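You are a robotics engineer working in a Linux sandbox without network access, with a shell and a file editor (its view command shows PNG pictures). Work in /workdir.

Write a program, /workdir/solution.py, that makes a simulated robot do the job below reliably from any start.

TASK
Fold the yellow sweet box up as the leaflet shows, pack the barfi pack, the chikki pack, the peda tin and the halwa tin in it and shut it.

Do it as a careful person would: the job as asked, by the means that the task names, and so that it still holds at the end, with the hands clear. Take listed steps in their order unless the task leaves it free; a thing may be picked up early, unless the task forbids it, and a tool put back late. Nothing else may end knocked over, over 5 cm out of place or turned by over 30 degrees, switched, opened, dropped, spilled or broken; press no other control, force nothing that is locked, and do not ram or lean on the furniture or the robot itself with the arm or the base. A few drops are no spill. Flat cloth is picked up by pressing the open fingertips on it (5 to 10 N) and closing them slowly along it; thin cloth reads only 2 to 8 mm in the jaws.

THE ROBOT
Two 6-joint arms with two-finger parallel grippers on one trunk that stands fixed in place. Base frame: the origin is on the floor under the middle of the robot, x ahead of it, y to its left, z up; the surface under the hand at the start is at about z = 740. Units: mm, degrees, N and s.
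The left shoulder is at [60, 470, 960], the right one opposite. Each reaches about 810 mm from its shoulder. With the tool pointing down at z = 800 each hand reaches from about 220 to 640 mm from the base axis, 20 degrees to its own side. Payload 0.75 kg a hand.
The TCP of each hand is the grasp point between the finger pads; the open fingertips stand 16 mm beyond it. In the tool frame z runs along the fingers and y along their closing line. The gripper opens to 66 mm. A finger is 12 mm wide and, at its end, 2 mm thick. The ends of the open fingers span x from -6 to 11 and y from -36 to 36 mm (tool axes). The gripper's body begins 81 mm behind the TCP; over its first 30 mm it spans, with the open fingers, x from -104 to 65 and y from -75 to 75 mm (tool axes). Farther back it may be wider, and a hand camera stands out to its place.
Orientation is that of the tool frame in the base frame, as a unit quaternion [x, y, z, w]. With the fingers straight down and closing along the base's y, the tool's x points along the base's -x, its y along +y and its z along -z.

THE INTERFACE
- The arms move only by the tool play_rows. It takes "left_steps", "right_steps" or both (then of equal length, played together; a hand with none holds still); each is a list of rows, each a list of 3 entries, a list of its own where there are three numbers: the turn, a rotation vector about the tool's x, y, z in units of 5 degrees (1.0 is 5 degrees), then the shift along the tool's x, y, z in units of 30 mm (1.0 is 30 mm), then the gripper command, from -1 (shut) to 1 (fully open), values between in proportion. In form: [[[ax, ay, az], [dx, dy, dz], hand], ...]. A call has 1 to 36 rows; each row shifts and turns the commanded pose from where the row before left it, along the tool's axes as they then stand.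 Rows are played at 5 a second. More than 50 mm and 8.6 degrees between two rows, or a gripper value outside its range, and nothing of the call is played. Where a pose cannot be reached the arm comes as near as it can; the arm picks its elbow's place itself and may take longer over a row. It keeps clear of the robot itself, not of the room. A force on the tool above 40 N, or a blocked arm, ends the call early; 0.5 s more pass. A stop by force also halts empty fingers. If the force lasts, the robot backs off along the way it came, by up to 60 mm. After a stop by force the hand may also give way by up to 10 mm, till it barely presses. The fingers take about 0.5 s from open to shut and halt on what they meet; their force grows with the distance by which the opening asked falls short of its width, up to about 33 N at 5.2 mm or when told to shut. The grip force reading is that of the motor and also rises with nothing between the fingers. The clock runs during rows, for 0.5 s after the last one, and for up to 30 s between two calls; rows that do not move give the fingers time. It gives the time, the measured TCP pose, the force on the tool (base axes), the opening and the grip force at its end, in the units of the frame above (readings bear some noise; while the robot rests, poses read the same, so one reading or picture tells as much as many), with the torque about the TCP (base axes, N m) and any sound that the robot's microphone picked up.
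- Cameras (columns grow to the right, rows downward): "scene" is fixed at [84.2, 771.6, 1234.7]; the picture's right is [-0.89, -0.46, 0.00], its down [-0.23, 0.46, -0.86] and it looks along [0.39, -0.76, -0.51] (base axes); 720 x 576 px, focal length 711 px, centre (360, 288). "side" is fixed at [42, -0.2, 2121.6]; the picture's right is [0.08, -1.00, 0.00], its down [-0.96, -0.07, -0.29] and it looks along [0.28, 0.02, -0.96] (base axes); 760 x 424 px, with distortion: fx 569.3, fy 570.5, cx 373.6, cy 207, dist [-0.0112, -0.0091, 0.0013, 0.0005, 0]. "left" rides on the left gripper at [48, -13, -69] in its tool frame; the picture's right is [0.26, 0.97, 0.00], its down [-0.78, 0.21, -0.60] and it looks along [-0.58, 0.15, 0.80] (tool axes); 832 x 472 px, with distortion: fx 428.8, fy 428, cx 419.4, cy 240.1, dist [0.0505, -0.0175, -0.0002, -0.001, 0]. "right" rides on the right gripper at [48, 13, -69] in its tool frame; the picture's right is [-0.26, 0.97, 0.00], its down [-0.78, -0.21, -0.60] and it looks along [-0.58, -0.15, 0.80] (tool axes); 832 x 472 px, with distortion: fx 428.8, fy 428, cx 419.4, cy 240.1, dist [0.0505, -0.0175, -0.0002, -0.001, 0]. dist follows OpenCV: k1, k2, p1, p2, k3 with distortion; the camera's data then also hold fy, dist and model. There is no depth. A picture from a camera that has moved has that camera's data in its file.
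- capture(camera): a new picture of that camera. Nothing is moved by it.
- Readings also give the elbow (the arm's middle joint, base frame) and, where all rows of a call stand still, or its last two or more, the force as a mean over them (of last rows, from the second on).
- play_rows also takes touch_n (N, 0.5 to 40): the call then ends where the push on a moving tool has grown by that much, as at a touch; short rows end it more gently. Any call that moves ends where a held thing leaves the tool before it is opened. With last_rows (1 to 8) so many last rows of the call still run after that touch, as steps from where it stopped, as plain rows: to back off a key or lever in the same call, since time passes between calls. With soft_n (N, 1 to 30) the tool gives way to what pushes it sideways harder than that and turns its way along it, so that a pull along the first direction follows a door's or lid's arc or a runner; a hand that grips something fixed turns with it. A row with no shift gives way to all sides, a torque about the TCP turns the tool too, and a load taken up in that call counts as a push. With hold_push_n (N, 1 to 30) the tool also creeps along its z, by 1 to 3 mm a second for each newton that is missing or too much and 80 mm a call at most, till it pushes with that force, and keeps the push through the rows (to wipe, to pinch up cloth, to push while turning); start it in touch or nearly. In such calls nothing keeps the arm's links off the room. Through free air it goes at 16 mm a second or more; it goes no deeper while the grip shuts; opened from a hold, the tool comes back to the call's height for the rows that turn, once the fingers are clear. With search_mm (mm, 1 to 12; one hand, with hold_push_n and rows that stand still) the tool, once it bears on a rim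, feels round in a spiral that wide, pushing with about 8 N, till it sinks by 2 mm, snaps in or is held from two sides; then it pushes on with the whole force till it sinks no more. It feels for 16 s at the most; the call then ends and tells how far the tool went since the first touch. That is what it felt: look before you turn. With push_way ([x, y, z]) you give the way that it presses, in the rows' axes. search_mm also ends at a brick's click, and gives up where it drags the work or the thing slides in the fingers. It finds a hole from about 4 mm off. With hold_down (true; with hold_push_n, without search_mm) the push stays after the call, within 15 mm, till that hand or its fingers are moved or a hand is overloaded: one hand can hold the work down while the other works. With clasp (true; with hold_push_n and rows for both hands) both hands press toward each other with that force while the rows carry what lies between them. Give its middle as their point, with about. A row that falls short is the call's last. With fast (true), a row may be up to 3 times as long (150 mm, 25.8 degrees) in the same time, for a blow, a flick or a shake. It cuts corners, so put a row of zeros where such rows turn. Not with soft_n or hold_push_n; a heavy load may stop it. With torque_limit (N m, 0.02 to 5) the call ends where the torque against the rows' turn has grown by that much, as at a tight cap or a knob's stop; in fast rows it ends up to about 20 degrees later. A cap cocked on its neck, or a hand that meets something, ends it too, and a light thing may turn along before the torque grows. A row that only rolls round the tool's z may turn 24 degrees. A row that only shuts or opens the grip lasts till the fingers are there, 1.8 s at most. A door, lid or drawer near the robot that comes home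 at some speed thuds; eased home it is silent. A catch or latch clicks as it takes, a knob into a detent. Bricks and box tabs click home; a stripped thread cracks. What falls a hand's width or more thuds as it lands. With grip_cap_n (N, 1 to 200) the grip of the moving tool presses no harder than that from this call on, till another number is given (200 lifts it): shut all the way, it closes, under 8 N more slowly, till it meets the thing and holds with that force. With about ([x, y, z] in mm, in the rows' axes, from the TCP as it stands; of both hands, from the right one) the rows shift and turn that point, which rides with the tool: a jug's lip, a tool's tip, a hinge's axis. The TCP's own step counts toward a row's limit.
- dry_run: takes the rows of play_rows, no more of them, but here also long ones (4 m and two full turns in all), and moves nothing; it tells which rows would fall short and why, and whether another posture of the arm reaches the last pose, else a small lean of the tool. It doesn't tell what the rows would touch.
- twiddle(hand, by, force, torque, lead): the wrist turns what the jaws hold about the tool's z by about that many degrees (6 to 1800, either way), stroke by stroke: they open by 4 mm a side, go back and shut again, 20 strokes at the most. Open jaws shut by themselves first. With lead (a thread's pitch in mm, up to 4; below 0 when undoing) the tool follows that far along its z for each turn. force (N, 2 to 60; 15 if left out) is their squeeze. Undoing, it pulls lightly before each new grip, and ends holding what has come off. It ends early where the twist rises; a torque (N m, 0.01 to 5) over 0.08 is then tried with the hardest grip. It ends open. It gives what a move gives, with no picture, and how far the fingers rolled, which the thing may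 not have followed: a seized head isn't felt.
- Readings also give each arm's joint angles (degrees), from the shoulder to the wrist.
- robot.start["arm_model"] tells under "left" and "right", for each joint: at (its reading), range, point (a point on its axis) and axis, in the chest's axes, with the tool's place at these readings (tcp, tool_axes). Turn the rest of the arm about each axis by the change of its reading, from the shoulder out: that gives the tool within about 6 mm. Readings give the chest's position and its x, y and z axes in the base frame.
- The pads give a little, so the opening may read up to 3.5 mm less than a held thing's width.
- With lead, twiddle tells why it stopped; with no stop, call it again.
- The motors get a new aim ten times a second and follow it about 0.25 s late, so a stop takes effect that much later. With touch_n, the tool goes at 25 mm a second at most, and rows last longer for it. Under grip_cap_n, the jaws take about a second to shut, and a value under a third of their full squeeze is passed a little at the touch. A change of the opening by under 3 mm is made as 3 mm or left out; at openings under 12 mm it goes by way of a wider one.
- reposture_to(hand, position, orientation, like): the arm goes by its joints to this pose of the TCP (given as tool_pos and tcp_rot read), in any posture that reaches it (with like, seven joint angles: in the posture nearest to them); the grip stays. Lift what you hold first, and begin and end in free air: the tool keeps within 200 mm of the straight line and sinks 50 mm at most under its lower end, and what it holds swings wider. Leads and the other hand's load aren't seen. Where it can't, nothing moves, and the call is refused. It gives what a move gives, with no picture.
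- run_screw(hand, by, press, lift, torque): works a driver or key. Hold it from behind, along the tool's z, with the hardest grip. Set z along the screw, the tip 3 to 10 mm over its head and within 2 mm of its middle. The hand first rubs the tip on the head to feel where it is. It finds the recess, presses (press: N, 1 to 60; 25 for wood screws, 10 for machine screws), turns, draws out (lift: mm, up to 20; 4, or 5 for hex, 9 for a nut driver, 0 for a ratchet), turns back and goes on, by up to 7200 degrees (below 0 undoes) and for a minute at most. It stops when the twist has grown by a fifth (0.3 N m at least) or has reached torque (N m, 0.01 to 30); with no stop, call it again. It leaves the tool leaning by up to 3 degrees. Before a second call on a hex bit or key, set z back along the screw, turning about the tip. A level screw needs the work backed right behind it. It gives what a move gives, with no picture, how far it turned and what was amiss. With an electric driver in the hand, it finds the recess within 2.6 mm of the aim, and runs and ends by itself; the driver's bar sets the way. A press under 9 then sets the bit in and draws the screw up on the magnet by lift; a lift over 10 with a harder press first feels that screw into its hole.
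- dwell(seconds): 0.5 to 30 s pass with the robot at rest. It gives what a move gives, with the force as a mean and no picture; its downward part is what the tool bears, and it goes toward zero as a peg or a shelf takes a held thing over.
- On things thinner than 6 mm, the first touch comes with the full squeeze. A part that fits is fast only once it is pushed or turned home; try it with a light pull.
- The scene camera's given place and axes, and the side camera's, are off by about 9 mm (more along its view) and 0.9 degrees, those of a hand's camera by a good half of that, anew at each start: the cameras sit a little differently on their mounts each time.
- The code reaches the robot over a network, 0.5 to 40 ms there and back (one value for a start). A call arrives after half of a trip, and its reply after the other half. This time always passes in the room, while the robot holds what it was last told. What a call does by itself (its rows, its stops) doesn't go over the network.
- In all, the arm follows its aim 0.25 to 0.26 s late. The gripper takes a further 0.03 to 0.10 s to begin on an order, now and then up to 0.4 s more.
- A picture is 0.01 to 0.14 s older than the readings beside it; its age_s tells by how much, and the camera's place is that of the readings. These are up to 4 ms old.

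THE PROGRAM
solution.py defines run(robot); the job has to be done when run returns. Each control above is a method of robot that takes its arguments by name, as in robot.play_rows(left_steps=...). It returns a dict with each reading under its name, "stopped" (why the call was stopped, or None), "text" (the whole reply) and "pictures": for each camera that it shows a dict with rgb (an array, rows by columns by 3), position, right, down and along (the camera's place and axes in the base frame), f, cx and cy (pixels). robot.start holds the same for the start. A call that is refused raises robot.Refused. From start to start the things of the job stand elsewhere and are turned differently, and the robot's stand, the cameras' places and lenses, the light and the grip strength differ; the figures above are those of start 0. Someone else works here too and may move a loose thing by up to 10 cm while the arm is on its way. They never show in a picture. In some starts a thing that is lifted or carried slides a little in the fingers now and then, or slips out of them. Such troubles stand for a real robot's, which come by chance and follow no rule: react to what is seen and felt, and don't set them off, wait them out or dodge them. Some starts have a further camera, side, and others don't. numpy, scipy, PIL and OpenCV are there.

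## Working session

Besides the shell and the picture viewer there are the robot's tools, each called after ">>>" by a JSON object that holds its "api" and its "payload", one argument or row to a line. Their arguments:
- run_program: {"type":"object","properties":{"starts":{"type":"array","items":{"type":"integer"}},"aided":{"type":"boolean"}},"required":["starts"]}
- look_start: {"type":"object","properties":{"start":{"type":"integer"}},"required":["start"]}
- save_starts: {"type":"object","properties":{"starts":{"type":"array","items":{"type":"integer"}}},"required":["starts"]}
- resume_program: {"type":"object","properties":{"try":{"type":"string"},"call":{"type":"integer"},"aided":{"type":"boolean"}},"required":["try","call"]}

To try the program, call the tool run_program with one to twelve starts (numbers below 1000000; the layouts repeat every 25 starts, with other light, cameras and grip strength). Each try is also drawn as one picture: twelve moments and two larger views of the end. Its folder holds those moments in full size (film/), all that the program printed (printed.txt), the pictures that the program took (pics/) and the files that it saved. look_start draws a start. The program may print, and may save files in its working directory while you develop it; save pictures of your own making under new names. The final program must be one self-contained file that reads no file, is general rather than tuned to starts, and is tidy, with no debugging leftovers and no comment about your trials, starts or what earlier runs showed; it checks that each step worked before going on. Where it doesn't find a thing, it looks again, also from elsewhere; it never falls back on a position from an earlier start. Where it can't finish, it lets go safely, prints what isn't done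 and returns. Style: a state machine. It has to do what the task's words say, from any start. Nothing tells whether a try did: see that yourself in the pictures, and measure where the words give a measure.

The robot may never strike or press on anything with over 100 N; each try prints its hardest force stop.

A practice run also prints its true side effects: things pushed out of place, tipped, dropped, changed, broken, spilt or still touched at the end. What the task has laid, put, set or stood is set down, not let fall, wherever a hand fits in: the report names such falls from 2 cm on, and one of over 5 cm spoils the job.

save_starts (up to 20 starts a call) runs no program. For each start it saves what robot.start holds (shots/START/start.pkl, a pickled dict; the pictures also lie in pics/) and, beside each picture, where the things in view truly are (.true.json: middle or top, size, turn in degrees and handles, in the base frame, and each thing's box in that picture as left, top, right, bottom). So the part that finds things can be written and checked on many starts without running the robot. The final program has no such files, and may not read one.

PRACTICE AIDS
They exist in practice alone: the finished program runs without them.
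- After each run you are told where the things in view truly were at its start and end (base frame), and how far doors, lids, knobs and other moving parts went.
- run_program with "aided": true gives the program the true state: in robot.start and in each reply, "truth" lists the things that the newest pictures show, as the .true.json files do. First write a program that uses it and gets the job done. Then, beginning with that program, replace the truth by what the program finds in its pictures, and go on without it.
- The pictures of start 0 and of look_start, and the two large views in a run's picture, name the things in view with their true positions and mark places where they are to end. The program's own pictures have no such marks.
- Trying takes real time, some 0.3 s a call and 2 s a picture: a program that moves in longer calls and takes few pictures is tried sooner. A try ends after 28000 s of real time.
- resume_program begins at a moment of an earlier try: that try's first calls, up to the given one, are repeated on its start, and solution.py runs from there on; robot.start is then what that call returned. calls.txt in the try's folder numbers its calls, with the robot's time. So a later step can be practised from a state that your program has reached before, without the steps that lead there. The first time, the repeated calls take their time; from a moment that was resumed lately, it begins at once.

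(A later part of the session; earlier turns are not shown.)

```bash
cd /workdir; cat src/a_geom.py src/b_arm.py src/c_rig.py
```

```text
import itertools
import re
from collections import Counter

import cv2
import numpy as np
from scipy.optimize import least_squares
from scipy.spatial.transform import Rotation

TABLE = 740.0
HANDS = ("left", "right")
SIGN = {"left": -1, "right": 1}
DOWN = np.diag([-1.0, 1.0, -1.0])
UP = np.array([0.0, 0.0, 1.0])
BENCH = 172.0           # the hands keep ahead of this x, clear of the robot's own stand
LEAFLET = 580.0         # and, over the box, short of the leaflet, which slopes back from beyond this x


class Trouble(Exception):
    """The job cannot go on."""


class Stopped(Exception):
    """The robot broke off a move."""


def other(hand):
    return HANDS[1 - HANDS.index(hand)]


# ---------------------------------------------------------------- geometry

def rot_y(a):
    c, s = cos(a), sin(a)
    return np.array([[c, 0, s], [0, 1, 0], [-s, 0, c]])


def rot_z(a):
    c, s = cos(a), sin(a)
    return np.array([[c, -s, 0], [s, c, 0], [0, 0, 1]])


def rot(vector):
    """Rotation matrix of a rotation vector in degrees."""
    return cv2.Rodrigues(np.radians(np.asarray(vector, float)))[0]


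def rot_vector(matrix):
    return np.degrees(Rotation.from_matrix(matrix).as_rotvec())


def cos(a):
    return np.cos(np.radians(a))


def sin(a):
    return np.sin(np.radians(a))


def heading(a):
    return np.array([cos(a), sin(a), 0.0])


def wrap(a):
    return (a + 180.0) % 360.0 - 180.0


def attitude(lean_x, lean_y, facing):
    """Fingers down, the body leaning towards +x and +y, the camera side at the bearing 'facing'."""
    return rot([-lean_y, lean_x, 0]) @ rot_z(facing - 180.0) @ DOWN


# ---------------------------------------------------------------- arms

UPPER, FORE, TO_TCP, TO_TIP = 305.94, 300.0, 199.7, 215.7
STIFFNESS = np.array([130.0, 250.0, 230.0, 35.0, 80.0, 15.0])       # N m per radian
# An arm's errors: joint offsets (6), camera shift (3) and turn (3), sag per N m (4), shoulder shift (3) and tilt (2).
ARM_DOUBT = np.repeat([3.0, 5.0, 0.5, 0.2, 2.0, 0.4], [6, 3, 3, 4, 3, 2])

# The hand as boxes (low and high corner) in tool axes, from the point between the fingertips.
HAND_BOXES = np.array([[(-30, -75, -122), (24, 75, -92)],           # rail
                       [(20, -28, -102), (66, 28, -74)],            # camera
                       [(-104, -28, -156), (-30, 28, -104)],        # housing
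                       [(-33, -33, -245), (33, 33, -122)]], float)  # motor and wrist
# A finger's sections: distance from its end, half width, inner and outer face.
FINGER = np.array([(0, 6, 0, 2), (20, 12, 2, 11), (40, 18, 3.5, 21), (55, 25, 5, 26), (70, 30, 6, 29), (92, 24, 8, 29)], float)


def finger_points(opening, side, sections=FINGER):
    return np.array([(x * half, side * (opening / 2 + y), -back) for back, half, inner, outer in sections
                     for x in (-1, 1) for y in (inner, outer)])


def hand_points(opening):
    """Points spread over the hand's outside, in tool axes."""
    points = [finger_points(opening, -1), finger_points(opening, 1)]
    for low, high in HAND_BOXES:
        grid = [np.linspace(a, b, int((b - a) / 30) + 2) for a, b in zip(low, high)]
        points.append(np.stack(np.meshgrid(*grid), -1).reshape(-1, 3))
    return np.vstack(points)


def distance_to_hand(points, tip, tool, opening):
    """Distance of each point from a hand at that pose; 0 or less inside it."""
    p = (points - tip) @ tool
    middle, half = HAND_BOXES.mean(1), (HAND_BOXES[:, 1] - HAND_BOXES[:, 0]) / 2
    gaps = np.abs(p[:, None] - middle) - half
    body = (np.linalg.norm(np.maximum(gaps, 0), axis=2) + np.minimum(gaps.max(2), 0)).min(1)
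    back, across = -p[:, 2], np.abs(p[:, 1]) - opening / 2
    width, inner, outer = (np.interp(back, FINGER[:, 0], FINGER[:, k]) for k in (1, 2, 3))
    gaps = np.c_[np.abs(p[:, 0]) - width, np.maximum(inner - across, across - outer), np.maximum(-back, back - 92)]
    return np.minimum(body, np.linalg.norm(np.maximum(gaps, 0), axis=1) + np.minimum(gaps.max(1), 0))


def shoulder(hand):
    return np.array([60.0, -470.0 * SIGN[hand], 960.0])


def forward(hand, q):
    """Wrist point, tool axes, elbow point and joint axes at the joint angles q."""
    s = SIGN[hand]
    waist = rot_z(s * q[0])
    elbow = shoulder(hand) + waist @ rot_y(q[1]) @ [60.0, 0, 300.0]
    fore = waist @ rot_y(q[1] + q[2])
    rolled = fore @ rot_z(s * q[3])
    tool = rolled @ rot_y(q[4]) @ rot_z(s * q[5])
    axes = np.array([[0, 0, s], waist[:, 1], waist[:, 1], s * fore[:, 2], rolled[:, 1], s * tool[:, 2]])
    return elbow + FORE * fore[:, 2], tool, elbow, axes


def inverse(hand, wrist, tool, near=None):
    """Joint angles for a wrist point and tool axes; a point too far off is pulled into reach."""
    s = SIGN[hand]
    d = wrist - shoulder(hand)
    length = np.linalg.norm(d)
    bearing, slope = np.degrees(np.arctan2(d[1], d[0])), np.degrees(np.arccos(d[2] / length))
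    length = np.clip(length, 60.0, UPPER + FORE - 4)
    upper = slope - np.degrees(np.arccos((UPPER ** 2 + length ** 2 - FORE ** 2) / (2 * UPPER * length)))
    fore = slope + np.degrees(np.arccos((FORE ** 2 + length ** 2 - UPPER ** 2) / (2 * FORE * length)))
    w = (rot_z(bearing) @ rot_y(fore)).T @ tool
    q = np.array([s * bearing, upper - 11.31, fore - upper + 11.31,
                  s * np.degrees(np.arctan2(w[1, 2], w[0, 2])),
                  np.degrees(np.arccos(np.clip(w[2, 2], -1, 1))),
                  s * np.degrees(np.arctan2(w[2, 1], -w[2, 0]))])
    if near is not None:
        other = np.r_[q[:3], wrap(q[3] + 180), -q[4], wrap(q[5] + 180)]
        if np.abs(other - near).sum() < np.abs(q - near).sum():
            return other
    return q


def joint_room(q):
    """How far the joints are from their ends, from the stretched arm and from the straight wrist."""
    return min(2 * (68 - q[1]), q[2] - 28, 168 - abs(q[3]), 1.5 * (q[4] - 10), 1.5 * (120 - q[4]), 1.5 * (170 - abs(q[5])))


def gravity_torque(hand, q):
    wrist, tool, elbow, axes = forward(hand, q)
    top = shoulder(hand)
    moments = [0.8 * (elbow - top) / 2 + 0.7 * ((elbow + wrist) / 2 - top) + wrist + 90 * tool[:, 2] - top,
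               0.7 * (wrist - elbow) / 2 + wrist + 90 * tool[:, 2] - elbow, 90 * tool[:, 2], 90 * tool[:, 2]]
    return np.array([0.0] + [9.81e-3 * (m[0] * a[1] - m[1] * a[0]) for m, a in zip(moments, axes[1:5])] + [0.0])


class Arm:
    """One arm: what it reads, where it truly is, and the rows that bring its fingertips to a pose."""

    def __init__(self, hand, reading):
        self.hand = hand
        self.errors = np.zeros(len(ARM_DOUBT))
        self.lead_up = np.array([0.12, -0.16, 0.18, 0.13, 0.07, 0.3])
        self.lead_down = np.array([-0.12, -1.58, -0.6, -0.17, -0.29, -0.3])
        self.going_up = np.zeros(6, bool)
        self.run = np.zeros(6)          # how far each joint has gone since it last turned back
        self.opening = reading[hand + "_width"]
        self.read(reading)
        self.adopt()
        self.commanded = (self.read_tcp, self.read_tool)

    def read(self, reading):
        listed = np.array(reading[self.hand + "_joint angles"], float)[[0, 1, 3, 4, 5, 6]]
        self.read_tool = Rotation.from_quat(reading[self.hand + "_tcp_rot"]).as_matrix()
        self.read_tcp = np.array(reading[self.hand + "_tool_pos"], float)
        self.q = listed
        self.width = reading[self.hand + "_width"]
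        self.squeeze = reading[self.hand + "_gripper_force"]
        self.force = np.array(reading[self.hand + "_wrist_force"], float)

    def adopt(self):
        """After a stop the robot holds the arm where it is: take the command that would do that for the present one."""
        self.commanded = self.command(self.q, (self.lead_up + self.lead_down) / 2)
        self.aim, self.push = self.q.copy(), np.zeros(3)
        self.lost = True                # the command is only known roughly, until the arm is sent to a pose outright

    def command(self, q, lead):
        """The TCP pose to ask for so that the joints, led by that much and sagging under the arm's weight, come to q."""
        sag = (0, 0.15, 0.1, 0.8, 0.24, 0) * (gravity_torque(self.hand, q) - (0, 6.5, 3.3, 0, 0, 0))
        wrist, tool, _, _ = forward(self.hand, q + lead - sag)
        return wrist + TO_TCP * tool[:, 2], tool

    def deviation(self, q, errors):
        return errors[:6] + np.r_[0, errors[12:16], 0] * gravity_torque(self.hand, q)

    def wrist(self, q, errors):
        """True wrist point and tool axes at these joint readings."""
        wrist, tool, _, _ = forward(self.hand, q + self.deviation(q, errors))
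        top, tilt = shoulder(self.hand), rot([*errors[19:21], 0])
        return top + errors[16:19] + tilt @ (wrist - top), tilt @ tool

    def tip(self, q):
        """True place of the point between the fingertips, and the true tool axes."""
        wrist, tool = self.wrist(q, self.errors)
        return wrist + TO_TIP * tool[:, 2], tool

    def joints_for(self, tip, tool, near=None):
        top, tilt = shoulder(self.hand), rot([*self.errors[19:21], 0])
        wrist = top + tilt.T @ (tip - TO_TIP * tool[:, 2] - top - self.errors[16:19])
        true = inverse(self.hand, wrist, tilt.T @ tool, near)
        return true - self.deviation(true - self.errors[:6], self.errors)

    def strain(self, q, force):
        """How far the soft joints must be commanded past q for the fingertips to push with that force."""
        wrist, tool, elbow, axes = forward(self.hand, q)
        levers = wrist + TO_TIP * tool[:, 2] - np.array([shoulder(self.hand)] * 2 + [elbow] + [wrist] * 3)
        return np.degrees(np.cross(axes, levers) @ force / 1000 / STIFFNESS)

    def row(self, q, opening, push):
        """The row that takes the joints on to q, leading each by what its friction holds it back."""
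        strain = self.strain(q, push)
        change = np.where(np.abs(q - self.aim) > 0.03, q - self.aim, strain - self.strain(q, self.push))
        going_up = np.where(np.abs(change) > 0.03, change > 0, self.going_up)
        self.run = np.where(going_up == self.going_up, self.run, 0) + np.abs(q - self.aim)
        self.going_up = going_up
        (old_tcp, old_tool), (tcp, tool) = self.commanded, self.command(q, np.where(going_up, self.lead_up, self.lead_down) + strain)
        shift, turn = old_tool.T @ (tcp - old_tcp), rot_vector(old_tool.T @ tool)
        part = 1 / max(1.0, np.linalg.norm(shift) / 49, np.linalg.norm(turn) / 8.5)
        self.commanded = (old_tcp + old_tool @ shift * part, old_tool @ rot(turn * part))
        self.aim, self.opening, self.push = q, opening, push
        return [(turn * part / 5).tolist(), (shift * part / 30).tolist(), float(np.clip(opening / 33.0 - 1, -1, 1))]

    def learn(self, gain):
        """After a move through free air, correct the leads by what the joints have missed."""
        miss = np.clip(self.aim - self.q, -1.0, 1.0) * np.where(self.run > 1.5, gain, 0.0)
        self.lead_up = self.lead_up + miss * np.where(self.going_up, 1.0, 0.6)
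        self.lead_down = self.lead_down + miss * np.where(self.going_up, 0.6, 1.0)


class Spot:
    """Where a hand is to be: the point between its fingertips, its axes, its opening and its push (N)."""

    def __init__(self, tip, tool, opening, push=(0.0, 0.0, 0.0)):
        self.tip, self.tool, self.opening = np.asarray(tip, float), tool, float(opening)
        self.push = np.asarray(push, float)

    def but(self, shift=(0, 0, 0), opening=None, push=None):
        return Spot(self.tip + shift, self.tool, self.opening if opening is None else opening,
                    self.push if push is None else push)

    def towards(self, end, part):
        turn = rot_vector(self.tool.T @ end.tool)
        return Spot(self.tip + (end.tip - self.tip) * part, self.tool @ rot(turn * part),
                    self.opening + (end.opening - self.opening) * part, self.push + (end.push - self.push) * part)

    def rows_to(self, end, step):
        turn = np.linalg.norm(rot_vector(self.tool.T @ end.tool))
        return int(max(np.linalg.norm(end.tip - self.tip) / step, turn / 5, np.linalg.norm(end.push - self.push) / 8,
                       abs(end.opening - self.opening) / 25)) + 1

    def points(self):
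        return self.tip + hand_points(self.opening) @ self.tool.T

    def distance(self, points):
        return distance_to_hand(points, self.tip, self.tool, self.opening).min()


class Rig:
    """Both arms: moves them through spots and keeps their readings."""

    def __init__(self, robot):
        self.robot = robot
        self.reply, self.clicks = robot.start, 0
        self.arms = {hand: Arm(hand, robot.start) for hand in HANDS}

    def aimed(self, hand):
        arm = self.arms[hand]
        return Spot(*arm.tip(arm.aim), arm.opening, arm.push)

    def actual(self, hand):
        arm = self.arms[hand]
        return Spot(*arm.tip(arm.q), arm.width)

    def line_steps(self, paths, step):
        """Joint angles, opening and push, row by row, for hands that pass through their spots in time together."""
        spots = {hand: [self.aimed(hand)] + list(path) for hand, path in paths.items()}
        steps = {hand: [] for hand in paths}
        for k in range(max(len(path) for path in paths.values())):
            legs = {hand: (path[min(k, len(path) - 1)], path[min(k + 1, len(path) - 1)]) for hand, path in spots.items()}
            count = max(start.rows_to(end, step) for start, end in legs.values())
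            for hand, (start, end) in legs.items():
                arm = self.arms[hand]
                for i in range(1, count + 1):
                    spot = start.towards(end, i / count)
                    q = arm.joints_for(spot.tip, spot.tool, steps[hand][-1][0] if steps[hand] else arm.aim)
                    steps[hand].append((q, spot.opening, spot.push))
        return steps

    def joint_steps(self, hand, spot, swerve):
        """The same for a hand whose joints all turn evenly, except that it keeps its height, keeps off the stand
        and swerves that far to its own side."""
        arm, start = self.arms[hand], self.aimed(hand)
        change = arm.joints_for(spot.tip, spot.tool) - arm.aim
        count = int(max(np.linalg.norm(spot.tip - start.tip) / 30, np.abs(change[3:]).sum() / 7, np.abs(change[:3]).sum() / 4)) + 1
        count, steps = count + swerve // 15, []
        for part in np.arange(1, count + 1) / count:
            q = arm.aim + change * part
            passed, bow = Spot(*arm.tip(q), spot.opening), sin(180 * part)
            shift = np.array([max(0.0, BENCH + 5 + 30 * bow - passed.points()[:, 0].min()), -SIGN[hand] * swerve * bow,
                              max(0.0, min(start.tip[2], spot.tip[2]) - passed.tip[2])])
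            steps.append((arm.joints_for(passed.tip + shift, passed.tool, q) if np.abs(shift).max() > 1 else q, spot.opening, spot.push))
        return steps

    def steps_past(self, hand, spot):
        """Joint steps that swerve no more than it takes to keep off the other hand."""
        resting = self.aimed(other(hand)).points()
        least = min(12.0, spot.distance(resting) - 3, self.aimed(hand).distance(resting) - 3)
        for swerve in (0, 30, 60, 90):
            steps = self.joint_steps(hand, spot, swerve)
            if all(Spot(*self.arms[hand].tip(q), opening).distance(resting) > least for q, opening, _ in steps):
                break
        return steps

    def play(self, steps, free=False, loaded=False, **options):
        """Plays the steps. Card that slips from between the fingers stops the robot too: unless loaded, it goes on from there."""
        count, done = max(len(path) for path in steps.values()) + 1, 0
        while done < count:
            rows = {hand + "_steps": [self.arms[hand].row(*path[min(i, len(path) - 1)])
                                      for i in range(done, min(count, done + 36))] for hand, path in steps.items()}
            self.note(self.robot.play_rows(**rows, **options))
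            why = self.reply["stopped"] or ("out of reach" in self.reply["text"] and "a pose was out of reach")
            if not why:
                done += 36
                continue
            holding = {hand: [(arm.aim, arm.opening, arm.push)] for hand, arm in self.arms.items() if hand not in steps and arm.push.any()}
            for arm in self.arms.values():
                arm.adopt()
            slip = re.search(r"row (\d+).*held thing left", why)
            if loaded or not slip:
                raise Stopped(why)
            if holding:
                self.play(holding)
            done += int(slip[1])
        for hand in steps:
            if free and not self.arms[hand].lost:
                self.arms[hand].learn(0.3)

    def move(self, paths, step=20.0, **options):
        self.play(self.line_steps(paths, step), **options)

    def go(self, hand, *spots, **options):
        self.move({hand: spots}, **options)

    def rise(self, hands, height):
        """Stop pushing, then go straight up until the fingertips are that high above the table."""
        spots = {hand: self.aimed(hand).but(push=(0, 0, 0)) for hand in hands}
        paths = {hand: [spot, spot.but(UP * (TABLE + height - spot.tip[2]))] for hand, spot in spots.items()
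                 if spot.tip[2] < TABLE + height - 5}
        if paths:
            self.move(paths)

    def travel(self, spots):
        """Through free air, joint by joint."""
        self.play({hand: self.joint_steps(hand, spot, 0) if len(spots) > 1 else self.steps_past(hand, spot)
                   for hand, spot in spots.items()}, free=True)
        for hand in spots:
            arm = self.arms[hand]
            if arm.lost:
                tcp, tool = arm.commanded
                self.note(self.robot.reposture_to(hand=hand, position=tcp.tolist(),
                                                  orientation=Rotation.from_matrix(tool).as_quat().tolist()))
                arm.lost = False

    def room(self, hand, spots, others=(), enough=-np.inf):
        """The least that the spots leave to the joints' ends, the table, the stand and the other things."""
        arm, least, q = self.arms[hand], np.inf, np.zeros(6)
        for spot in spots:
            points, q = spot.points(), q + wrap(arm.joints_for(spot.tip, spot.tool) - q)
            least = min(least, joint_room(q), points[48:, 2].min() - TABLE - 8,
                        points[:, 0].min() - BENCH, *(spot.distance(body) - 5 for body in others))
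            if least <= enough:
                break
        return least

    def choose(self, hand, spots_for, choices, others=None, least=-np.inf, ample=12.0):
        """The earliest of the choices whose spots leave ample room, else the one that leaves most, if that is enough."""
        others = [self.aimed(other(hand)).points()] if others is None else others
        best = (least, None)
        for choice in choices:
            room = self.room(hand, spots_for(choice), others, best[0])
            if room > best[0]:
                best = (room, choice)
            if room > ample:
                break
        return best[1]

    def wait(self, seconds):
        self.note(self.robot.dwell(seconds=seconds))

    def note(self, reply):
        self.reply = reply
        self.clicks += reply["text"].count("click")
        for arm in self.arms.values():
            arm.read(reply)


class Frame:
    """The box's frame on the table: x across it away from the robot, y towards the lid, z up."""

    def __init__(self, x, y, yaw, lid_side):
        self.origin = np.array([x, y, TABLE])
        self.yaw, self.lid_side = yaw, lid_side
        self.axes = rot_z(yaw) @ np.diag([1.0, lid_side, 1.0])

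    def place(self, points):
        return self.origin + np.asarray(points, float) @ self.axes.T

    def local(self, points):
        return (points - self.origin) @ self.axes

    def towards(self, end, part):
        x, y, _ = self.origin + (end.origin - self.origin) * part
        return Frame(x, y, self.yaw + (end.yaw - self.yaw) * part, self.lid_side)

    def tool(self, lean_x, lean_y, facing):
        return rot_z(self.yaw) @ attitude(lean_x, lean_y * self.lid_side, facing * self.lid_side)

    def spot(self, point, pose, opening=0.0, push=(0, 0, 0)):
        return Spot(self.place(point), self.tool(*pose), opening, self.axes @ push)
```

```bash
cd /workdir; cat src/d_box.py src/h_porter.py src/f_eyes.py; cat dev/x4.py; cat dev/e27.py
```

```text
# ---------------------------------------------------------------- the box

def mirrored(outline):
    return [(-x, y) for x, y in outline]


def whole(half):
    return half + mirrored(half)[::-1]


def list_panels():
    """Each panel's parent, a point of its crease, the way out from the crease, and its outline on the flat blank."""
    panels = {
        "base": (None, (0, 0), (1, 0), whole([(81.6, -71.6), (81.6, 71.6)])),
        "front": ("base", (0, -71.6), (0, -1), whole([(83.1, -71.6), (83.1, -122.6)])),
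        "top": ("front", (0, -122.6), (0, -1), whole([(78.2, -122.6), (78.2, -129.4)])),
        "inner": ("top", (0, -129.4), (0, -1),
                  whole([(78, -129.4), (75, -176.7), (61, -176.7), (59.5, -179.8), (28.5, -179.8), (27, -176.7)])),
        "back": ("base", (0, 71.6), (0, 1), whole([(80.6, 71.6), (80.6, 122.6)])),
        "lid": ("back", (0, 122.6), (0, 1), whole([(77.1, 122.6), (77.1, 255.6)])),
        "flap": ("lid", (0, 255.6), (0, 1), whole([(72, 255.6), (60, 297.8)]))}
    for name, s in (("far", 1), ("near", -1)):
        for part, parent, (x, y), (dx, dy), outline in (
                ("side", "base", (81.6, 0), (1, 0), [(81.6, -68.2), (132.6, -68.2), (132.6, 68.2), (81.6, 68.2)]),
                ("front ear", name + " side", (107, -68.2), (0, -1),
                 [(84.3, -68.2), (84.3, -126.8), (120, -126.8), (130, -107), (130, -68.2)]),
                ("back ear", name + " side", (107, 68.2), (0, 1),
                 [(84.3, 68.2), (84.3, 125.3), (120, 125.3), (130, 106), (130, 68.2)]),
                ("wing", "lid", (77.1, 204), (1, 0),
                 [(77.1, 127.8), (88, 131.5), (99, 141), (110, 157), (119.4, 176), (119.4, 232), (77.1, 248.3)])):
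            panels[name + " " + part] = (parent, (s * x, y), (s * dx, dy), outline if s > 0 else mirrored(outline))
    return panels


PANELS = list_panels()
CREASES = [name for name in PANELS if name != "base"]
EARS = [name for name in PANELS if name.endswith("ear")]
CARD = 3.0
SLOT = [(26.7, -65.8), (63.2, -65.8), (63.2, -61.3), (26.7, -61.3)]


def folded(angles):
    """For each panel, the turn and the shift that take it from the flat blank to its place in the box's frame."""
    places = {}
    for name, (parent, point, out, _) in PANELS.items():
        turn, shift = places[parent] if parent else (np.eye(3), np.zeros(3))
        pivot = np.array([*point, CARD / 2])
        own = rot(np.array([out[1], -out[0], 0.0]) * angles.get(name, 0.0))
        places[name] = (turn @ own, shift + turn @ (pivot - own @ pivot))
    return places


def rim(outline, step):
    """Points along an outline on the flat blank."""
    corners = np.array(outline, float)
    points = [np.linspace(a, b, int(np.linalg.norm(b - a) / step) + 1, endpoint=False)
              for a, b in zip(corners, np.roll(corners, -1, 0))]
    return np.c_[np.vstack(points), np.full(sum(map(len, points)), CARD / 2)]


def spread(name):
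    """Points all over a panel, on the flat blank."""
    points = rim(PANELS[name][3], 12.0)
    return np.vstack([points.mean(0) + (points - points.mean(0))[::step] / step for step in (1, 2, 4)])


SPREADS = {name: spread(name) for name in PANELS}


def surface(frame, angles):
    """Points all over the box, in the base frame."""
    return frame.place(np.vstack([SPREADS[name] @ turn.T + shift for name, (turn, shift) in folded(angles).items()]))


class Porter:
    """Takes the sweets from place to place."""

    def __init__(self, hands, eyes, sweets, leaflet):
        self.hands, self.rig, self.eyes, self.sweets, self.leaflet = hands, hands.rig, eyes, sweets, leaflet

    def obstacles(self, sweet):
        """Points of all that stands up from the table, but for that sweet."""
        box = self.hands.surface()
        return np.vstack([box[box[:, 2] > TABLE + 6], self.leaflet, [0, 0, 0]] + [each.surface() for each in self.sweets if each is not sweet])

    @staticmethod
    def grasp(sweet, pose, place, yaw, floor=0.0):
        tool = rot_z(yaw) @ attitude(*pose)
        return Spot(np.r_[place, TABLE + floor + sweet.height / 2] + (sweet.height / 2 - 6) * tool[:, 2], tool, sweet.width)

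    def plan(self, sweet, goals, leans, floor):
        """The hand's spots for taking the sweet and for leaving it at one of the goals (place and heading); or None."""
        obstacles = self.obstacles(sweet)

        def ends(choice):
            pose, yaw, goal = choice
            return self.grasp(sweet, pose, sweet.place, yaw), self.grasp(sweet, pose, *goal, floor)

        def spots(choice):
            start, end = ends(choice)
            yield from (start.but(UP * lift, 66) for lift in (0, 40, 90))
            yield from (end.but(opening=0), end.but(UP * 70))
            yield from self.route(sweet, start, end, obstacles)

        yaws = range(0, 360, 30) if sweet.round else (sweet.yaw, sweet.yaw + 180)
        choices = [((along, across, facing), yaw, (place, yaw if turned is None else turned)) for along, across in leans
                   for place, turned in goals for yaw in sorted(yaws, key=lambda yaw: abs(wrap(yaw - (turned or 0))))
                   for facing in (180, 0)]
        choice = self.rig.choose(hand_for(sweet.place), spots, choices, [obstacles], 0.0, 4.9)
        return choice and (*ends(choice), choice[2][0], choice[2][1] - choice[1])

    @staticmethod
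    def route(sweet, start, end, obstacles):
        """Spots along which the held sweet goes from above its start to above its end, no higher than it must."""
        count = start.rows_to(end, 25.0) + 1
        spots, lifts = [start.towards(end, part) for part in np.linspace(0, 1, count)], []
        for spot in spots:
            away = np.linalg.norm(obstacles[:, :2] - spot.tip[:2], axis=1)
            lift = np.max(obstacles[away < sweet.radius + 12, 2] - TABLE + 12, initial=18)
            while spot.but(lift * UP).distance(np.vstack([obstacles[away < 200], [0, 0, 0]])) < 10:
                lift += 10
            lifts.append(lift)
        return [spot.but(max(lifts[max(k - 1, 0):k + 2]) * UP) for k, spot in enumerate(spots)]

    def carry(self, sweet, plan):
        """Picks the sweet up and sets it down as planned."""
        rig, hand, (start, end, place, turn) = self.rig, hand_for(sweet.place), plan
        self.hands.approach(hand, start.but(36 * UP, 66))
        start = start.but(self.offset(hand, sweet))
        rig.go(hand, start.but(24 * UP, 66), start.but(opening=66), step=6)
        if rig.actual(hand).tip[2] > start.tip[2] + 7:
            raise Stopped("the fingers came down on something")
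        rig.go(hand, start.but(opening=0), start.but(opening=0), grip_cap_n=12)
        if not self.holds(hand, sweet):
            raise Stopped("the fingers missed the " + sweet.name)
        end = end.but(UP * (rig.actual(hand).tip[2] - start.tip[2]))
        sweet.held_by = hand
        rig.go(hand, *[spot.but(opening=0) for spot in self.route(sweet, start, end, self.obstacles(sweet))], step=26, free=True, loaded=True)
        if not self.holds(hand, sweet):
            raise Stopped("the " + sweet.name + " slipped out")
        sweet.place, sweet.yaw = place, sweet.yaw + turn
        rig.go(hand, end.but(14 * UP, 0), step=12, free=True)
        rig.go(hand, end.but(opening=0), end.but(opening=0, push=-2.5 * UP), step=4)
        self.release(sweet, end)

    def offset(self, hand, sweet):
        """How far the sweet is from its known place, as the hand above it sees it; nothing if the fingers hide too much."""
        for miss, pose in sweet.finds(self.eyes.take(hand)):
            if np.linalg.norm(pose[:2] - sweet.place) < 13 and (sweet.round or abs(wrap(2 * (pose[2] - sweet.yaw))) < 20):
                return np.r_[pose[:2] - sweet.place, 0] * (miss < 2.4)
        raise Stopped("the " + sweet.name + " is no longer where it was seen")

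    def holds(self, hand, sweet):
        return sweet.width - 9 < self.rig.arms[hand].width < sweet.width + 9

    def release(self, sweet, spot):
        hand, sweet.held_by = sweet.held_by, None
        opened = spot.but(opening=self.rig.arms[hand].width + 8)
        self.rig.go(hand, opened, opened, opened.but(UP * (TABLE + 75 - spot.tip[2])), step=10, grip_cap_n=200)

    def set_down(self, sweet):
        """After a stop: lowers the sweet where it is, if it is still in the fingers, until it rests on something."""
        rig, hand = self.rig, sweet.held_by
        spot = rig.actual(hand).but(opening=0)
        sweet.place = spot.tip[:2]
        while self.holds(hand, sweet) and rig.actual(hand).tip[2] < spot.tip[2] + 4 and spot.tip[2] > TABLE + 3:
            spot = spot.but(-UP * min(8.0, spot.tip[2] - TABLE - 2))
            rig.go(hand, spot, step=4)
        self.release(sweet, rig.actual(hand))

    def draw_in(self, sweet):
        """Slides a sweet that is too far off for a grasp towards the shoulder, with the shut fingers on its top."""
        rig, hand = self.rig, hand_for(sweet.place)
        top = np.r_[sweet.place, TABLE + sweet.height]
        way = (shoulder(hand) - top) * (1, 1, 0)
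        way /= np.linalg.norm(way)
        bearing = np.degrees(np.arctan2(way[1], way[0]))

        def spot(pose, drawn, lift, push=(0, 0, 0)):
            return Spot(top + drawn * way + lift * UP, rot_z(bearing) @ attitude(*pose), 0, push)

        pose = rig.choose(hand, lambda pose: [spot(pose, 0, 0), spot(pose, 0, 65), spot(pose, 90, 0)],
                          [(lean, across, facing) for across in (0, 15, -15, 30, -30) for lean in (20, 30, 40, 50)
                           for facing in (0, 90, 270)], [self.obstacles(sweet)])
        self.hands.approach(hand, spot(pose, 0, 10))
        rig.go(hand, spot(pose, 0, 0), spot(pose, 0, 0, -4 * UP), spot(pose, 90, 0, -4 * UP), spot(pose, 90, 15), step=6)
        sweet.place = sweet.place + 90 * way[:2]


def hand_for(place):
    return "left" if place[1] > 0 else "right"


class Eyes:
    """Takes pictures, and keeps what is known of the cameras' true places."""

    def __init__(self, rig):
        self.rig = rig
        self.mounts = {}
        for hand, arm in rig.arms.items():
            picture = rig.robot.start["pictures"][hand]
            self.mounts[hand] = (arm.read_tool.T @ (np.array(picture["position"]) - arm.read_tcp) + TO_TCP * UP,
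                                 arm.read_tool.T @ camera_axes(picture))
        picture = rig.robot.start["pictures"]["scene"]
        self.scene = (np.array(picture["position"], float), camera_axes(picture))
        self.finger_margin = 45

    def camera(self, hand, q, errors=None):
        """Place and axes of a hand's camera at these joint readings."""
        arm = self.rig.arms[hand]
        errors = arm.errors if errors is None else errors
        wrist, tool = arm.wrist(q, errors)
        shift, axes = self.mounts[hand]
        return wrist + tool @ (shift + errors[6:9]), tool @ rot(errors[9:12]) @ axes

    def spot(self, hand, target, bearing, slope, distance, roll=0.0):
        """The spot from which the hand's camera, at that bearing and slope from the target, sees it beyond the fingers."""
        shift, axes = self.mounts[hand]
        eye = target + distance * (sin(slope) * heading(bearing) + cos(slope) * UP)
        along, right = -sin(slope - 9) * heading(bearing) - cos(slope - 9) * UP, heading(bearing + 90)
        tool = rot(along * roll) @ np.array([right, np.cross(along, right), along]).T @ axes.T
        return Spot(eye - tool @ (shift - TO_TIP * UP), tool, 66)

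    def survey(self, hand, frame, count):
        """Spots all over the flat blank with joint angles as unlike as may be, in the order of the wrist's roll."""
        spots = [self.spot(hand, frame.place((0, y, 0)), *sight) for y in (-60, 50, 160)
                 for sight in itertools.product(range(0, 360, 30), (16, 38, 60), (230, 320), (-18, 0, 18))]
        spots = [spot for spot in spots if spot.tip[2] > TABLE + 75 and SIGN[hand] * spot.tip[1] < 150
                 and (spot.points() @ (1, 0, -0.55)).max() < LEAFLET - 0.55 * TABLE - 30
                 and spot.points()[:, 0].min() > BENCH + 25 and self.rig.room(hand, [spot]) > 15]
        joints = np.array([self.rig.arms[hand].joints_for(spot.tip, spot.tool) for spot in spots])
        scaled, chosen = joints / joints.std(0), [int(joints[:, 5].argmin())]
        while len(chosen) < count:
            chosen.append(int(np.linalg.norm(scaled[:, None] - scaled[chosen], axis=2).min(1).argmax()))
        return [spots[k] for k in sorted(chosen, key=lambda k: joints[k, 5])]

    def take(self, name, doubt=(1.0, 0.15)):
        return self.view(name, self.rig.robot.capture(camera=name)["pictures"][name], doubt)

    def view(self, name, picture, doubt):
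        view = View(picture, *(self.camera(name, self.rig.arms[name].q) if name in HANDS else self.scene), doubt)
        ball = 42.0 * np.vstack([np.eye(3), -np.eye(3)])
        for hand, arm in self.rig.arms.items():
            spot = self.rig.actual(hand)
            for side in (-1, 1):
                for k in range(len(FINGER) - 1):
                    view.hide(spot.tip + finger_points(spot.opening, side, FINGER[k:k + 2]) @ spot.tool.T,
                              self.finger_margin if hand == name else 5)
            if hand != name:
                wrist, _, elbow, _ = forward(hand, arm.q + arm.errors[:6])
                for body in (spot.points()[48:], np.vstack([wrist + ball, elbow + ball]), np.vstack([elbow + ball, shoulder(hand) + ball])):
                    view.hide(body, 5)
        return view

    def calibrate(self, sightings, frame, scene_view):
        """Finds the arms' and cameras' errors, and returns the blank's true place, from where the cameras stood over it."""
        def misses(values):
            true = Frame(*values[-3:], frame.lid_side)
            back = frame.axes @ true.axes.T
            errors, result = dict(zip(HANDS, values[:-3].reshape(2, -1))), []
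            for hand, q, (seen_position, seen_axes), weights in sightings:
                position, axes = self.camera(hand, q, errors[hand])
                miss = weights @ np.r_[frame.place(true.local(position)) - seen_position, rot_vector(back @ axes @ seen_axes.T)]
                result.append(miss / (1 + miss @ miss / 25) ** 0.4 if robust else miss)
            return np.r_[np.concatenate(result), values[:-3] / np.tile(ARM_DOUBT, 2)]

        values = np.r_[np.zeros(2 * len(ARM_DOUBT)), frame.origin[:2], frame.yaw]
        for robust in (False, True):
            values = least_squares(misses, values, max_nfev=8, xtol=1e-4).x
        for arm, errors in zip(self.rig.arms.values(), values[:-3].reshape(2, -1)):
            arm.errors = errors
        frame = Frame(*values[-3:], frame.lid_side)
        scene_view.doubt = np.repeat([9.0, 0.9], 3)
        seen = sighting(scene_view, frame)
        self.scene, self.finger_margin = seen[0] if seen else self.scene, 12
        return frame


def camera_axes(picture):
    u, _, v = np.linalg.svd(np.array([picture["right"], picture["down"], picture["along"]], float).T)
    return u @ v


def sighting(view, frame):
    """The camera's pose as the flat blank shows it, and the weights of its errors; None if the blank doesn't fit."""
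    fit = Fit([view], frame, {}, (0.01, 0.01, 0.01), {})
    fit.search()
    fit.refine((40, 30, 24, 16, 12, 8, 6, 4, 4))
    if fit.agreement < 0.7:
        return None
    spread = np.linalg.inv(fit.information + np.diag(view.doubt ** -2.0)) + np.diag(np.repeat([0.5, 0.1], 3) ** 2)
    return view.pose(fit.values[-6:]), np.linalg.inv(np.linalg.cholesky(spread))


# ================================================================ DEV ONLY
import pickle, sys, os, io, time, traceback
np.set_printoptions(precision=1, suppress=True, linewidth=220)
def mock(): return 'MOCK' in globals()
say=print
def print(*a):
    if mock() or globals().get('LOUD'): say(*a)
    else:
        t=' '.join(map(str,a))
        if t.startswith(('! T','DONE','until')) or 'stopped' in t or 'reach' in t: say(t[:100])
    if not mock():
        with open('trace.txt','a') as f: say(*a,file=f)
TN={'front':'front wall','top':'wall top','inner':'inner wall','back':'back wall','lid':'lid','flap':'lid flap'}
def truth_name(n,ls):
    if n in TN: return TN[n]
    side,part=n.split(' ',1); return ('right ' if (side=='far')==(ls>0) else 'left ')+part.replace('wing','lid wing')
AB=lambda n:''.join(w[0] for w in n.split()) if ' ' in n else n[:2]
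class Proxy:
    def __init__(s,robot): s.r=robot; s.start=robot.start; s.Refused=robot.Refused; s.n=0; s.T={}; s.fresh=set(); s.take(robot.start); s.pics=[]
    def take(s,r):
        for t in r.get('truth',[]):
            n=t['name'].replace('yellow sweet box','').strip() or 'box'; s.T[n]=t; s.fresh.add(n)
    def __getattr__(s,name):
        def call(**k):
            r=getattr(s.r,name)(**k); s.n+=1; s.take(r)
            extra=[l for l in r.get('text','').split('\n') if l and not l.startswith(('left_','right_','time_s','chest','truth','stops so far','left joints','right joints'))] if name!='capture' else []
            fr=[f.name for f in traceback.extract_stack()[-9:-1] if f.name not in ('play','move','go','run','work','call','note')][-3:]
            if not mock():
                if extra: print(s.n,fr[-1],'>>',' | '.join(e[:110] for e in extra))
                with open('log.txt','a') as f: f.write('%d %s %s %s\n'%(s.n,name[:4],'.'.join(fr),' '.join('%s F%s w%.0f g%.0f'%(h[0],np.round(r[h+'_wrist_force']).astype(int),r[h+'_width'],r[h+'_gripper_force']) for h in HANDS) if name!='capture' else k))
            return r
        return call
_play=Rig.play
def play(s,steps,free=False,**o):
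    d=zmin=mg=xmin=lf=bx=1e9
    for i in range(max(len(p) for p in steps.values())):
        T={}
        for h,a in s.arms.items():
            q,op,_=steps[h][min(i,len(steps[h])-1)] if h in steps else (a.aim,a.opening,0)
            T[h]=Spot(*a.tip(q),op); mg=min(mg,joint_room(q))
        for h,g in (HANDS,HANDS[::-1]):
            X=T[h].points(); d=min(d,T[g].distance(X)); zmin=min(zmin,X[48:,2].min()-TABLE); xmin=min(xmin,X[:,0].min())
            if JOB.porter and len(JOB.porter.leaflet): lf=min(lf,T[h].distance(JOB.porter.leaflet))
    if d<6 or zmin<8 or mg<-4.5 or xmin<172 or lf<10: print('  !call %d hands %.0f table %.0f margin %.0f x %.0f leaflet %.0f'%(s.robot.n+1,d,zmin,mg,xmin,lf),*[f.name for f in traceback.extract_stack()[-6:-1] if f.name not in ('move','go')][-3:])
    try: _play(s,steps,free and not mock(),**o)
    finally:
        if mock():
            for h in steps: s.arms[h].q=s.arms[h].aim.copy(); s.arms[h].width=max(9,s.arms[h].opening)
            s.clicks=2
        else:
            with open('log.txt','a') as f: f.write('      '+' '.join('%s e%s'%(h[0],((s.actual(h).tip-Spot(*s.arms[h].tip(steps[h][-1][0]),0).tip)@(JOB.hands.frame.axes if JOB.hands else np.eye(3))).round(1)) for h in steps)+'\n')
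Rig.play=play
def snapshot(job):
    rig=job.rig
    return dict(arms={h:dict(a.__dict__) for h,a in rig.arms.items()},clicks=rig.clicks,eyes={k:v for k,v in job.eyes.__dict__.items() if k!='rig'},
        frame=job.hands and (*job.hands.frame.origin[:2],job.hands.frame.yaw,job.hands.frame.lid_side),angles=job.hands and dict(job.hands.angles),porter=job.porter and job.porter.leaflet,
        sweets=[(w.place,w.yaw,w.packed) for w in job.sweets],tries=dict(job.tries),doubts=dict(job.doubts),fold_to=dict(job.fold_to),locked=job.locked,state=job.state.__name__,n=rig.robot.n,T=rig.robot.T)
def restore(job,d):
    for h in HANDS: job.rig.arms[h].__dict__.update(d['arms'][h])
    job.rig.clicks=d['clicks']; job.eyes.__dict__.update(d['eyes']); job.rig.robot.n=d['n']; job.rig.robot.T=dict(d['T'],**job.rig.robot.T)
    if d['frame']: job.hands=Hands(job.rig,Frame(*d['frame'])); job.hands.angles=d['angles']
    if d['porter'] is not None: job.porter=Porter(job.hands,job.eyes,job.sweets,d['porter'])
    for w,x in zip(job.sweets,d['sweets']): w.place,w.yaw,w.packed=x
    job.tries=Counter(d['tries']); job.doubts=d['doubts']; job.fold_to=d['fold_to']; job.locked=d.get('locked',()); job.state=getattr(job,d['state'])
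def true_frame(T,ls):
    b=T['box']; return Frame(b['centre'][0],b['centre'][1],b['yaw'] if ls>0 else wrap(b['yaw']+180),ls)
class Done(Exception): pass
class Dev(Job):
    shown={}
    def __setattr__(s,k,v):
        s.__dict__[k]=v
        if k=='state' and v and 'locked' in s.__dict__ and not mock():
            pickle.dump(snapshot(s),open('st%03d.pkl'%s.rig.robot.n,'wb'))
            if v.__name__!=s.shown.get('state'): s.shown['state']=v.__name__; print(s.rig.robot.n,'==',v.__name__,'t=%.0f'%s.rig.reply['time_s'])
        if k=='state' and v and v.__name__==globals().get('UNTIL'): raise Done
    def fit(s,views):
        h=s.hands; before=dict(frame=(*h.frame.origin[:2],h.frame.yaw,h.frame.lid_side),angles=dict(h.angles),doubts=dict(s.doubts))
        fit=Job.fit(s,views); f,a=fit.box(); R=s.rig.robot; T=R.T; out=[]
        pickle.dump(dict(before,views=[v.raw for v in views],T=T,fresh=R.fresh),open('look%03d.pkl'%R.n,'wb'))
        for n in CREASES:
            t=T.get(truth_name(n,f.lid_side),{}).get('now') if truth_name(n,f.lid_side) in R.fresh else None
            if abs(a[n]-s.shown.get(n,0))>3 or (t is not None and abs(a[n]-t)>3 and abs(a[n]-t-s.shown.get(n+'e',0))>2):
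                s.shown[n]=a[n]; out.append('%s=%.0f'%(AB(n),a[n])+('' if t is None else '(%.0f)'%t)); s.shown[n+'e']=0 if t is None else a[n]-t
        e=''
        if 'box' in T: g=true_frame(T,f.lid_side); e='e%.1f,%.1f,%.1f'%(*(f.origin-g.origin)[:2],f.yaw-g.yaw)+(' tilt%d'%T['box']['tilt'] if T['box']['tilt'] else '')
        print(R.n,'look %.2f [%.0f %.0f %.0f]'%(fit.agreement,*f.origin[:2],f.yaw),e,*out); R.fresh=set()
        if globals().get('STRICT',1) and (fit.agreement<0.5 or T.get('box',{}).get('tilt',0)>8): raise Done
        return fit
    def recover(s):
        Job.recover(s); s.state=s.state
    def peer(s,sweet,place,distance):
        F=Job.peer(s,sweet,place,distance); t=s.rig.robot.T.get(sweet.name)
        pickle.dump(dict(view=LAST[0],name=sweet.name,T=s.rig.robot.T),open('peer%03d.pkl'%s.rig.robot.n,'wb'))
        print(s.rig.robot.n,'peer',sweet.name[:5],place.round(),*['%.1f:%s'%(m,x.round()) for m,x in F[:2]],*(['e',F[0][1][:2]-t['centre'][:2],'' if sweet.round else round(wrap(2*(F[0][1][2]-t['yaw']))/2),'z',t['centre'][2]-740,'t',t['tilt']] if F and t else []))
        return F
_st=Porter.offset
def still(s,hand,sweet):
    F=sweet.finds(s.eyes.take(hand)); pickle.dump(dict(view=LAST[0],name=sweet.name,T=s.rig.robot.T),open('peer%03d.pkl'%s.rig.robot.n,'wb'))
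    print(s.rig.robot.n,'above',sweet.name[:5],*['%.1f:%s %.0f'%(m,x[:2]-sweet.place,wrap(2*(x[2]-sweet.yaw))/2) for m,x in F[:2]]); return _st(s,hand,sweet)
Porter.offset=still
_init=Stopped.__init__
def sinit(s,*a):
    _init(s,*a)
    if not a[0].startswith(('stopped','a pose')): print(JOB.rig.robot.n,'stopped:',a[0])
Stopped.__init__=sinit
LAST=[None]
_view=Eyes.view
def view(s,name,picture,doubt):
    v=_view(s,name,picture,doubt); p=dict(picture,rgb=cv2.imencode('.png',picture['rgb'])[1]); v.raw=LAST[0]=(p,v.position,v.axes,doubt,np.packbits(v.hidden)); return v
Eyes.view=view
class Mocked(Job):
    def fit(s,views):
        class F:
            agreement=1
            def box(_): return s.hands.frame,s.hands.angles
        s.rig.clicks=1; return F()
    def peer(s,sweet,place,distance):
        sweet.finds=lambda *a:[(0,np.r_[sweet.place,sweet.yaw])]; return Job.peer(s,sweet,place,distance)
    def find_blank(s):
        s.stand_aside(HANDS); T=s.rig.robot.T; s.hands=Hands(s.rig,true_frame(T,1 if abs(T['box']['yaw'])<90 else -1)); s.eyes.take=lambda *a:None
        for w in s.sweets: w.place,w.yaw=np.array(T[w.name]['centre'][:2]),T[w.name]['yaw']
        for h in HANDS:
            for spot in s.eyes.survey(h,s.hands.frame,14): s.rig.travel({h:spot})
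            s.stand_aside([h])
        p=s.rig.robot.start['pictures']['scene']; s.porter=Porter(s.hands,s.eyes,s.sweets,find_leaflet(View(p,np.array(p['position'],float),camera_axes(p),(1,1)))); s.porter.holds=lambda *a:True; s.porter.offset=lambda *a:np.zeros(3); s.porter.release=lambda w,spot,r=s.porter.release:(setattr(s.rig.arms[w.held_by],'width',w.width),r(w,spot))
        for w in s.sweets: s.locate(w)
        s.look(); return s.fold_sides
    def put_by(s,w): a=w.place; Job.put_by(s,w); print('pick put_by',w.name,a,w.place)
def run(robot):
    global JOB
    if 'RESUME' in globals() and not mock(): Eyes.__init__=lambda s,rig:setattr(s,'rig',rig)
    JOB=job=(Mocked if mock() else Dev)(Proxy(robot))
    if 'RESUME' in globals() and not mock(): restore(job,min((pickle.load(open(f if f[0]=='/' else '/workdir/runs/%s/st%03d.pkl'%(f.split(':')[0],int(f.split(':')[1])),'rb')) for f in RESUME.split()),key=lambda d:sum(np.abs(d['arms'][h]['q']-job.rig.arms[h].q).sum() for h in HANDS)))
    if 'prepare' in globals(): prepare(job)
    try: job.work(); print('DONE',job.rig.robot.n,'t=%.0f'%job.rig.reply['time_s'],{k:v for k,v in job.tries.items() if v>1})
    except Done: print('until',job.rig.robot.n)
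    except Trouble as t: print('! TROUBLE',t); job.let_go(); job.stand_aside(HANDS)
def tr(job,*names,cams=('scene','left','right')):
    R=job.rig.robot; R.fresh=set(); N=[truth_name(n,job.hands.frame.lid_side) for n in names]
    for cam in cams:
        R.capture(camera=cam)
        if all(n in R.fresh for n in N): break
    return ' '.join('%s=%.0f%s'%(AB(a),R.T[n]['now'],'' if n in R.fresh else '?') for a,n in zip(names,N))
def once(job,f):
    def exp():
        try: f()
        except Stopped as e: say('STOP',str(e)[:80])
    job.state=exp
def prepare(job):
    rig=job.rig; H=job.hands; wait=rig.wait
    def rep():
        ar=rig.arms[H.front]; say(rig.robot.n,'w%.0f'%(ar.width),rig.arms[H.back].force.round(),H.frame.local(rig.actual(H.back).tip)[1:],rig.clicks,tr(job,'front','top','inner',cams=(H.front,'scene')))
    rig.wait=lambda s:(wait(s),rep())
    def f():
        H.roll(); say(H.frame.local(rig.actual(H.front).tip)); H.seat(); rep()
    once(job,f)
```

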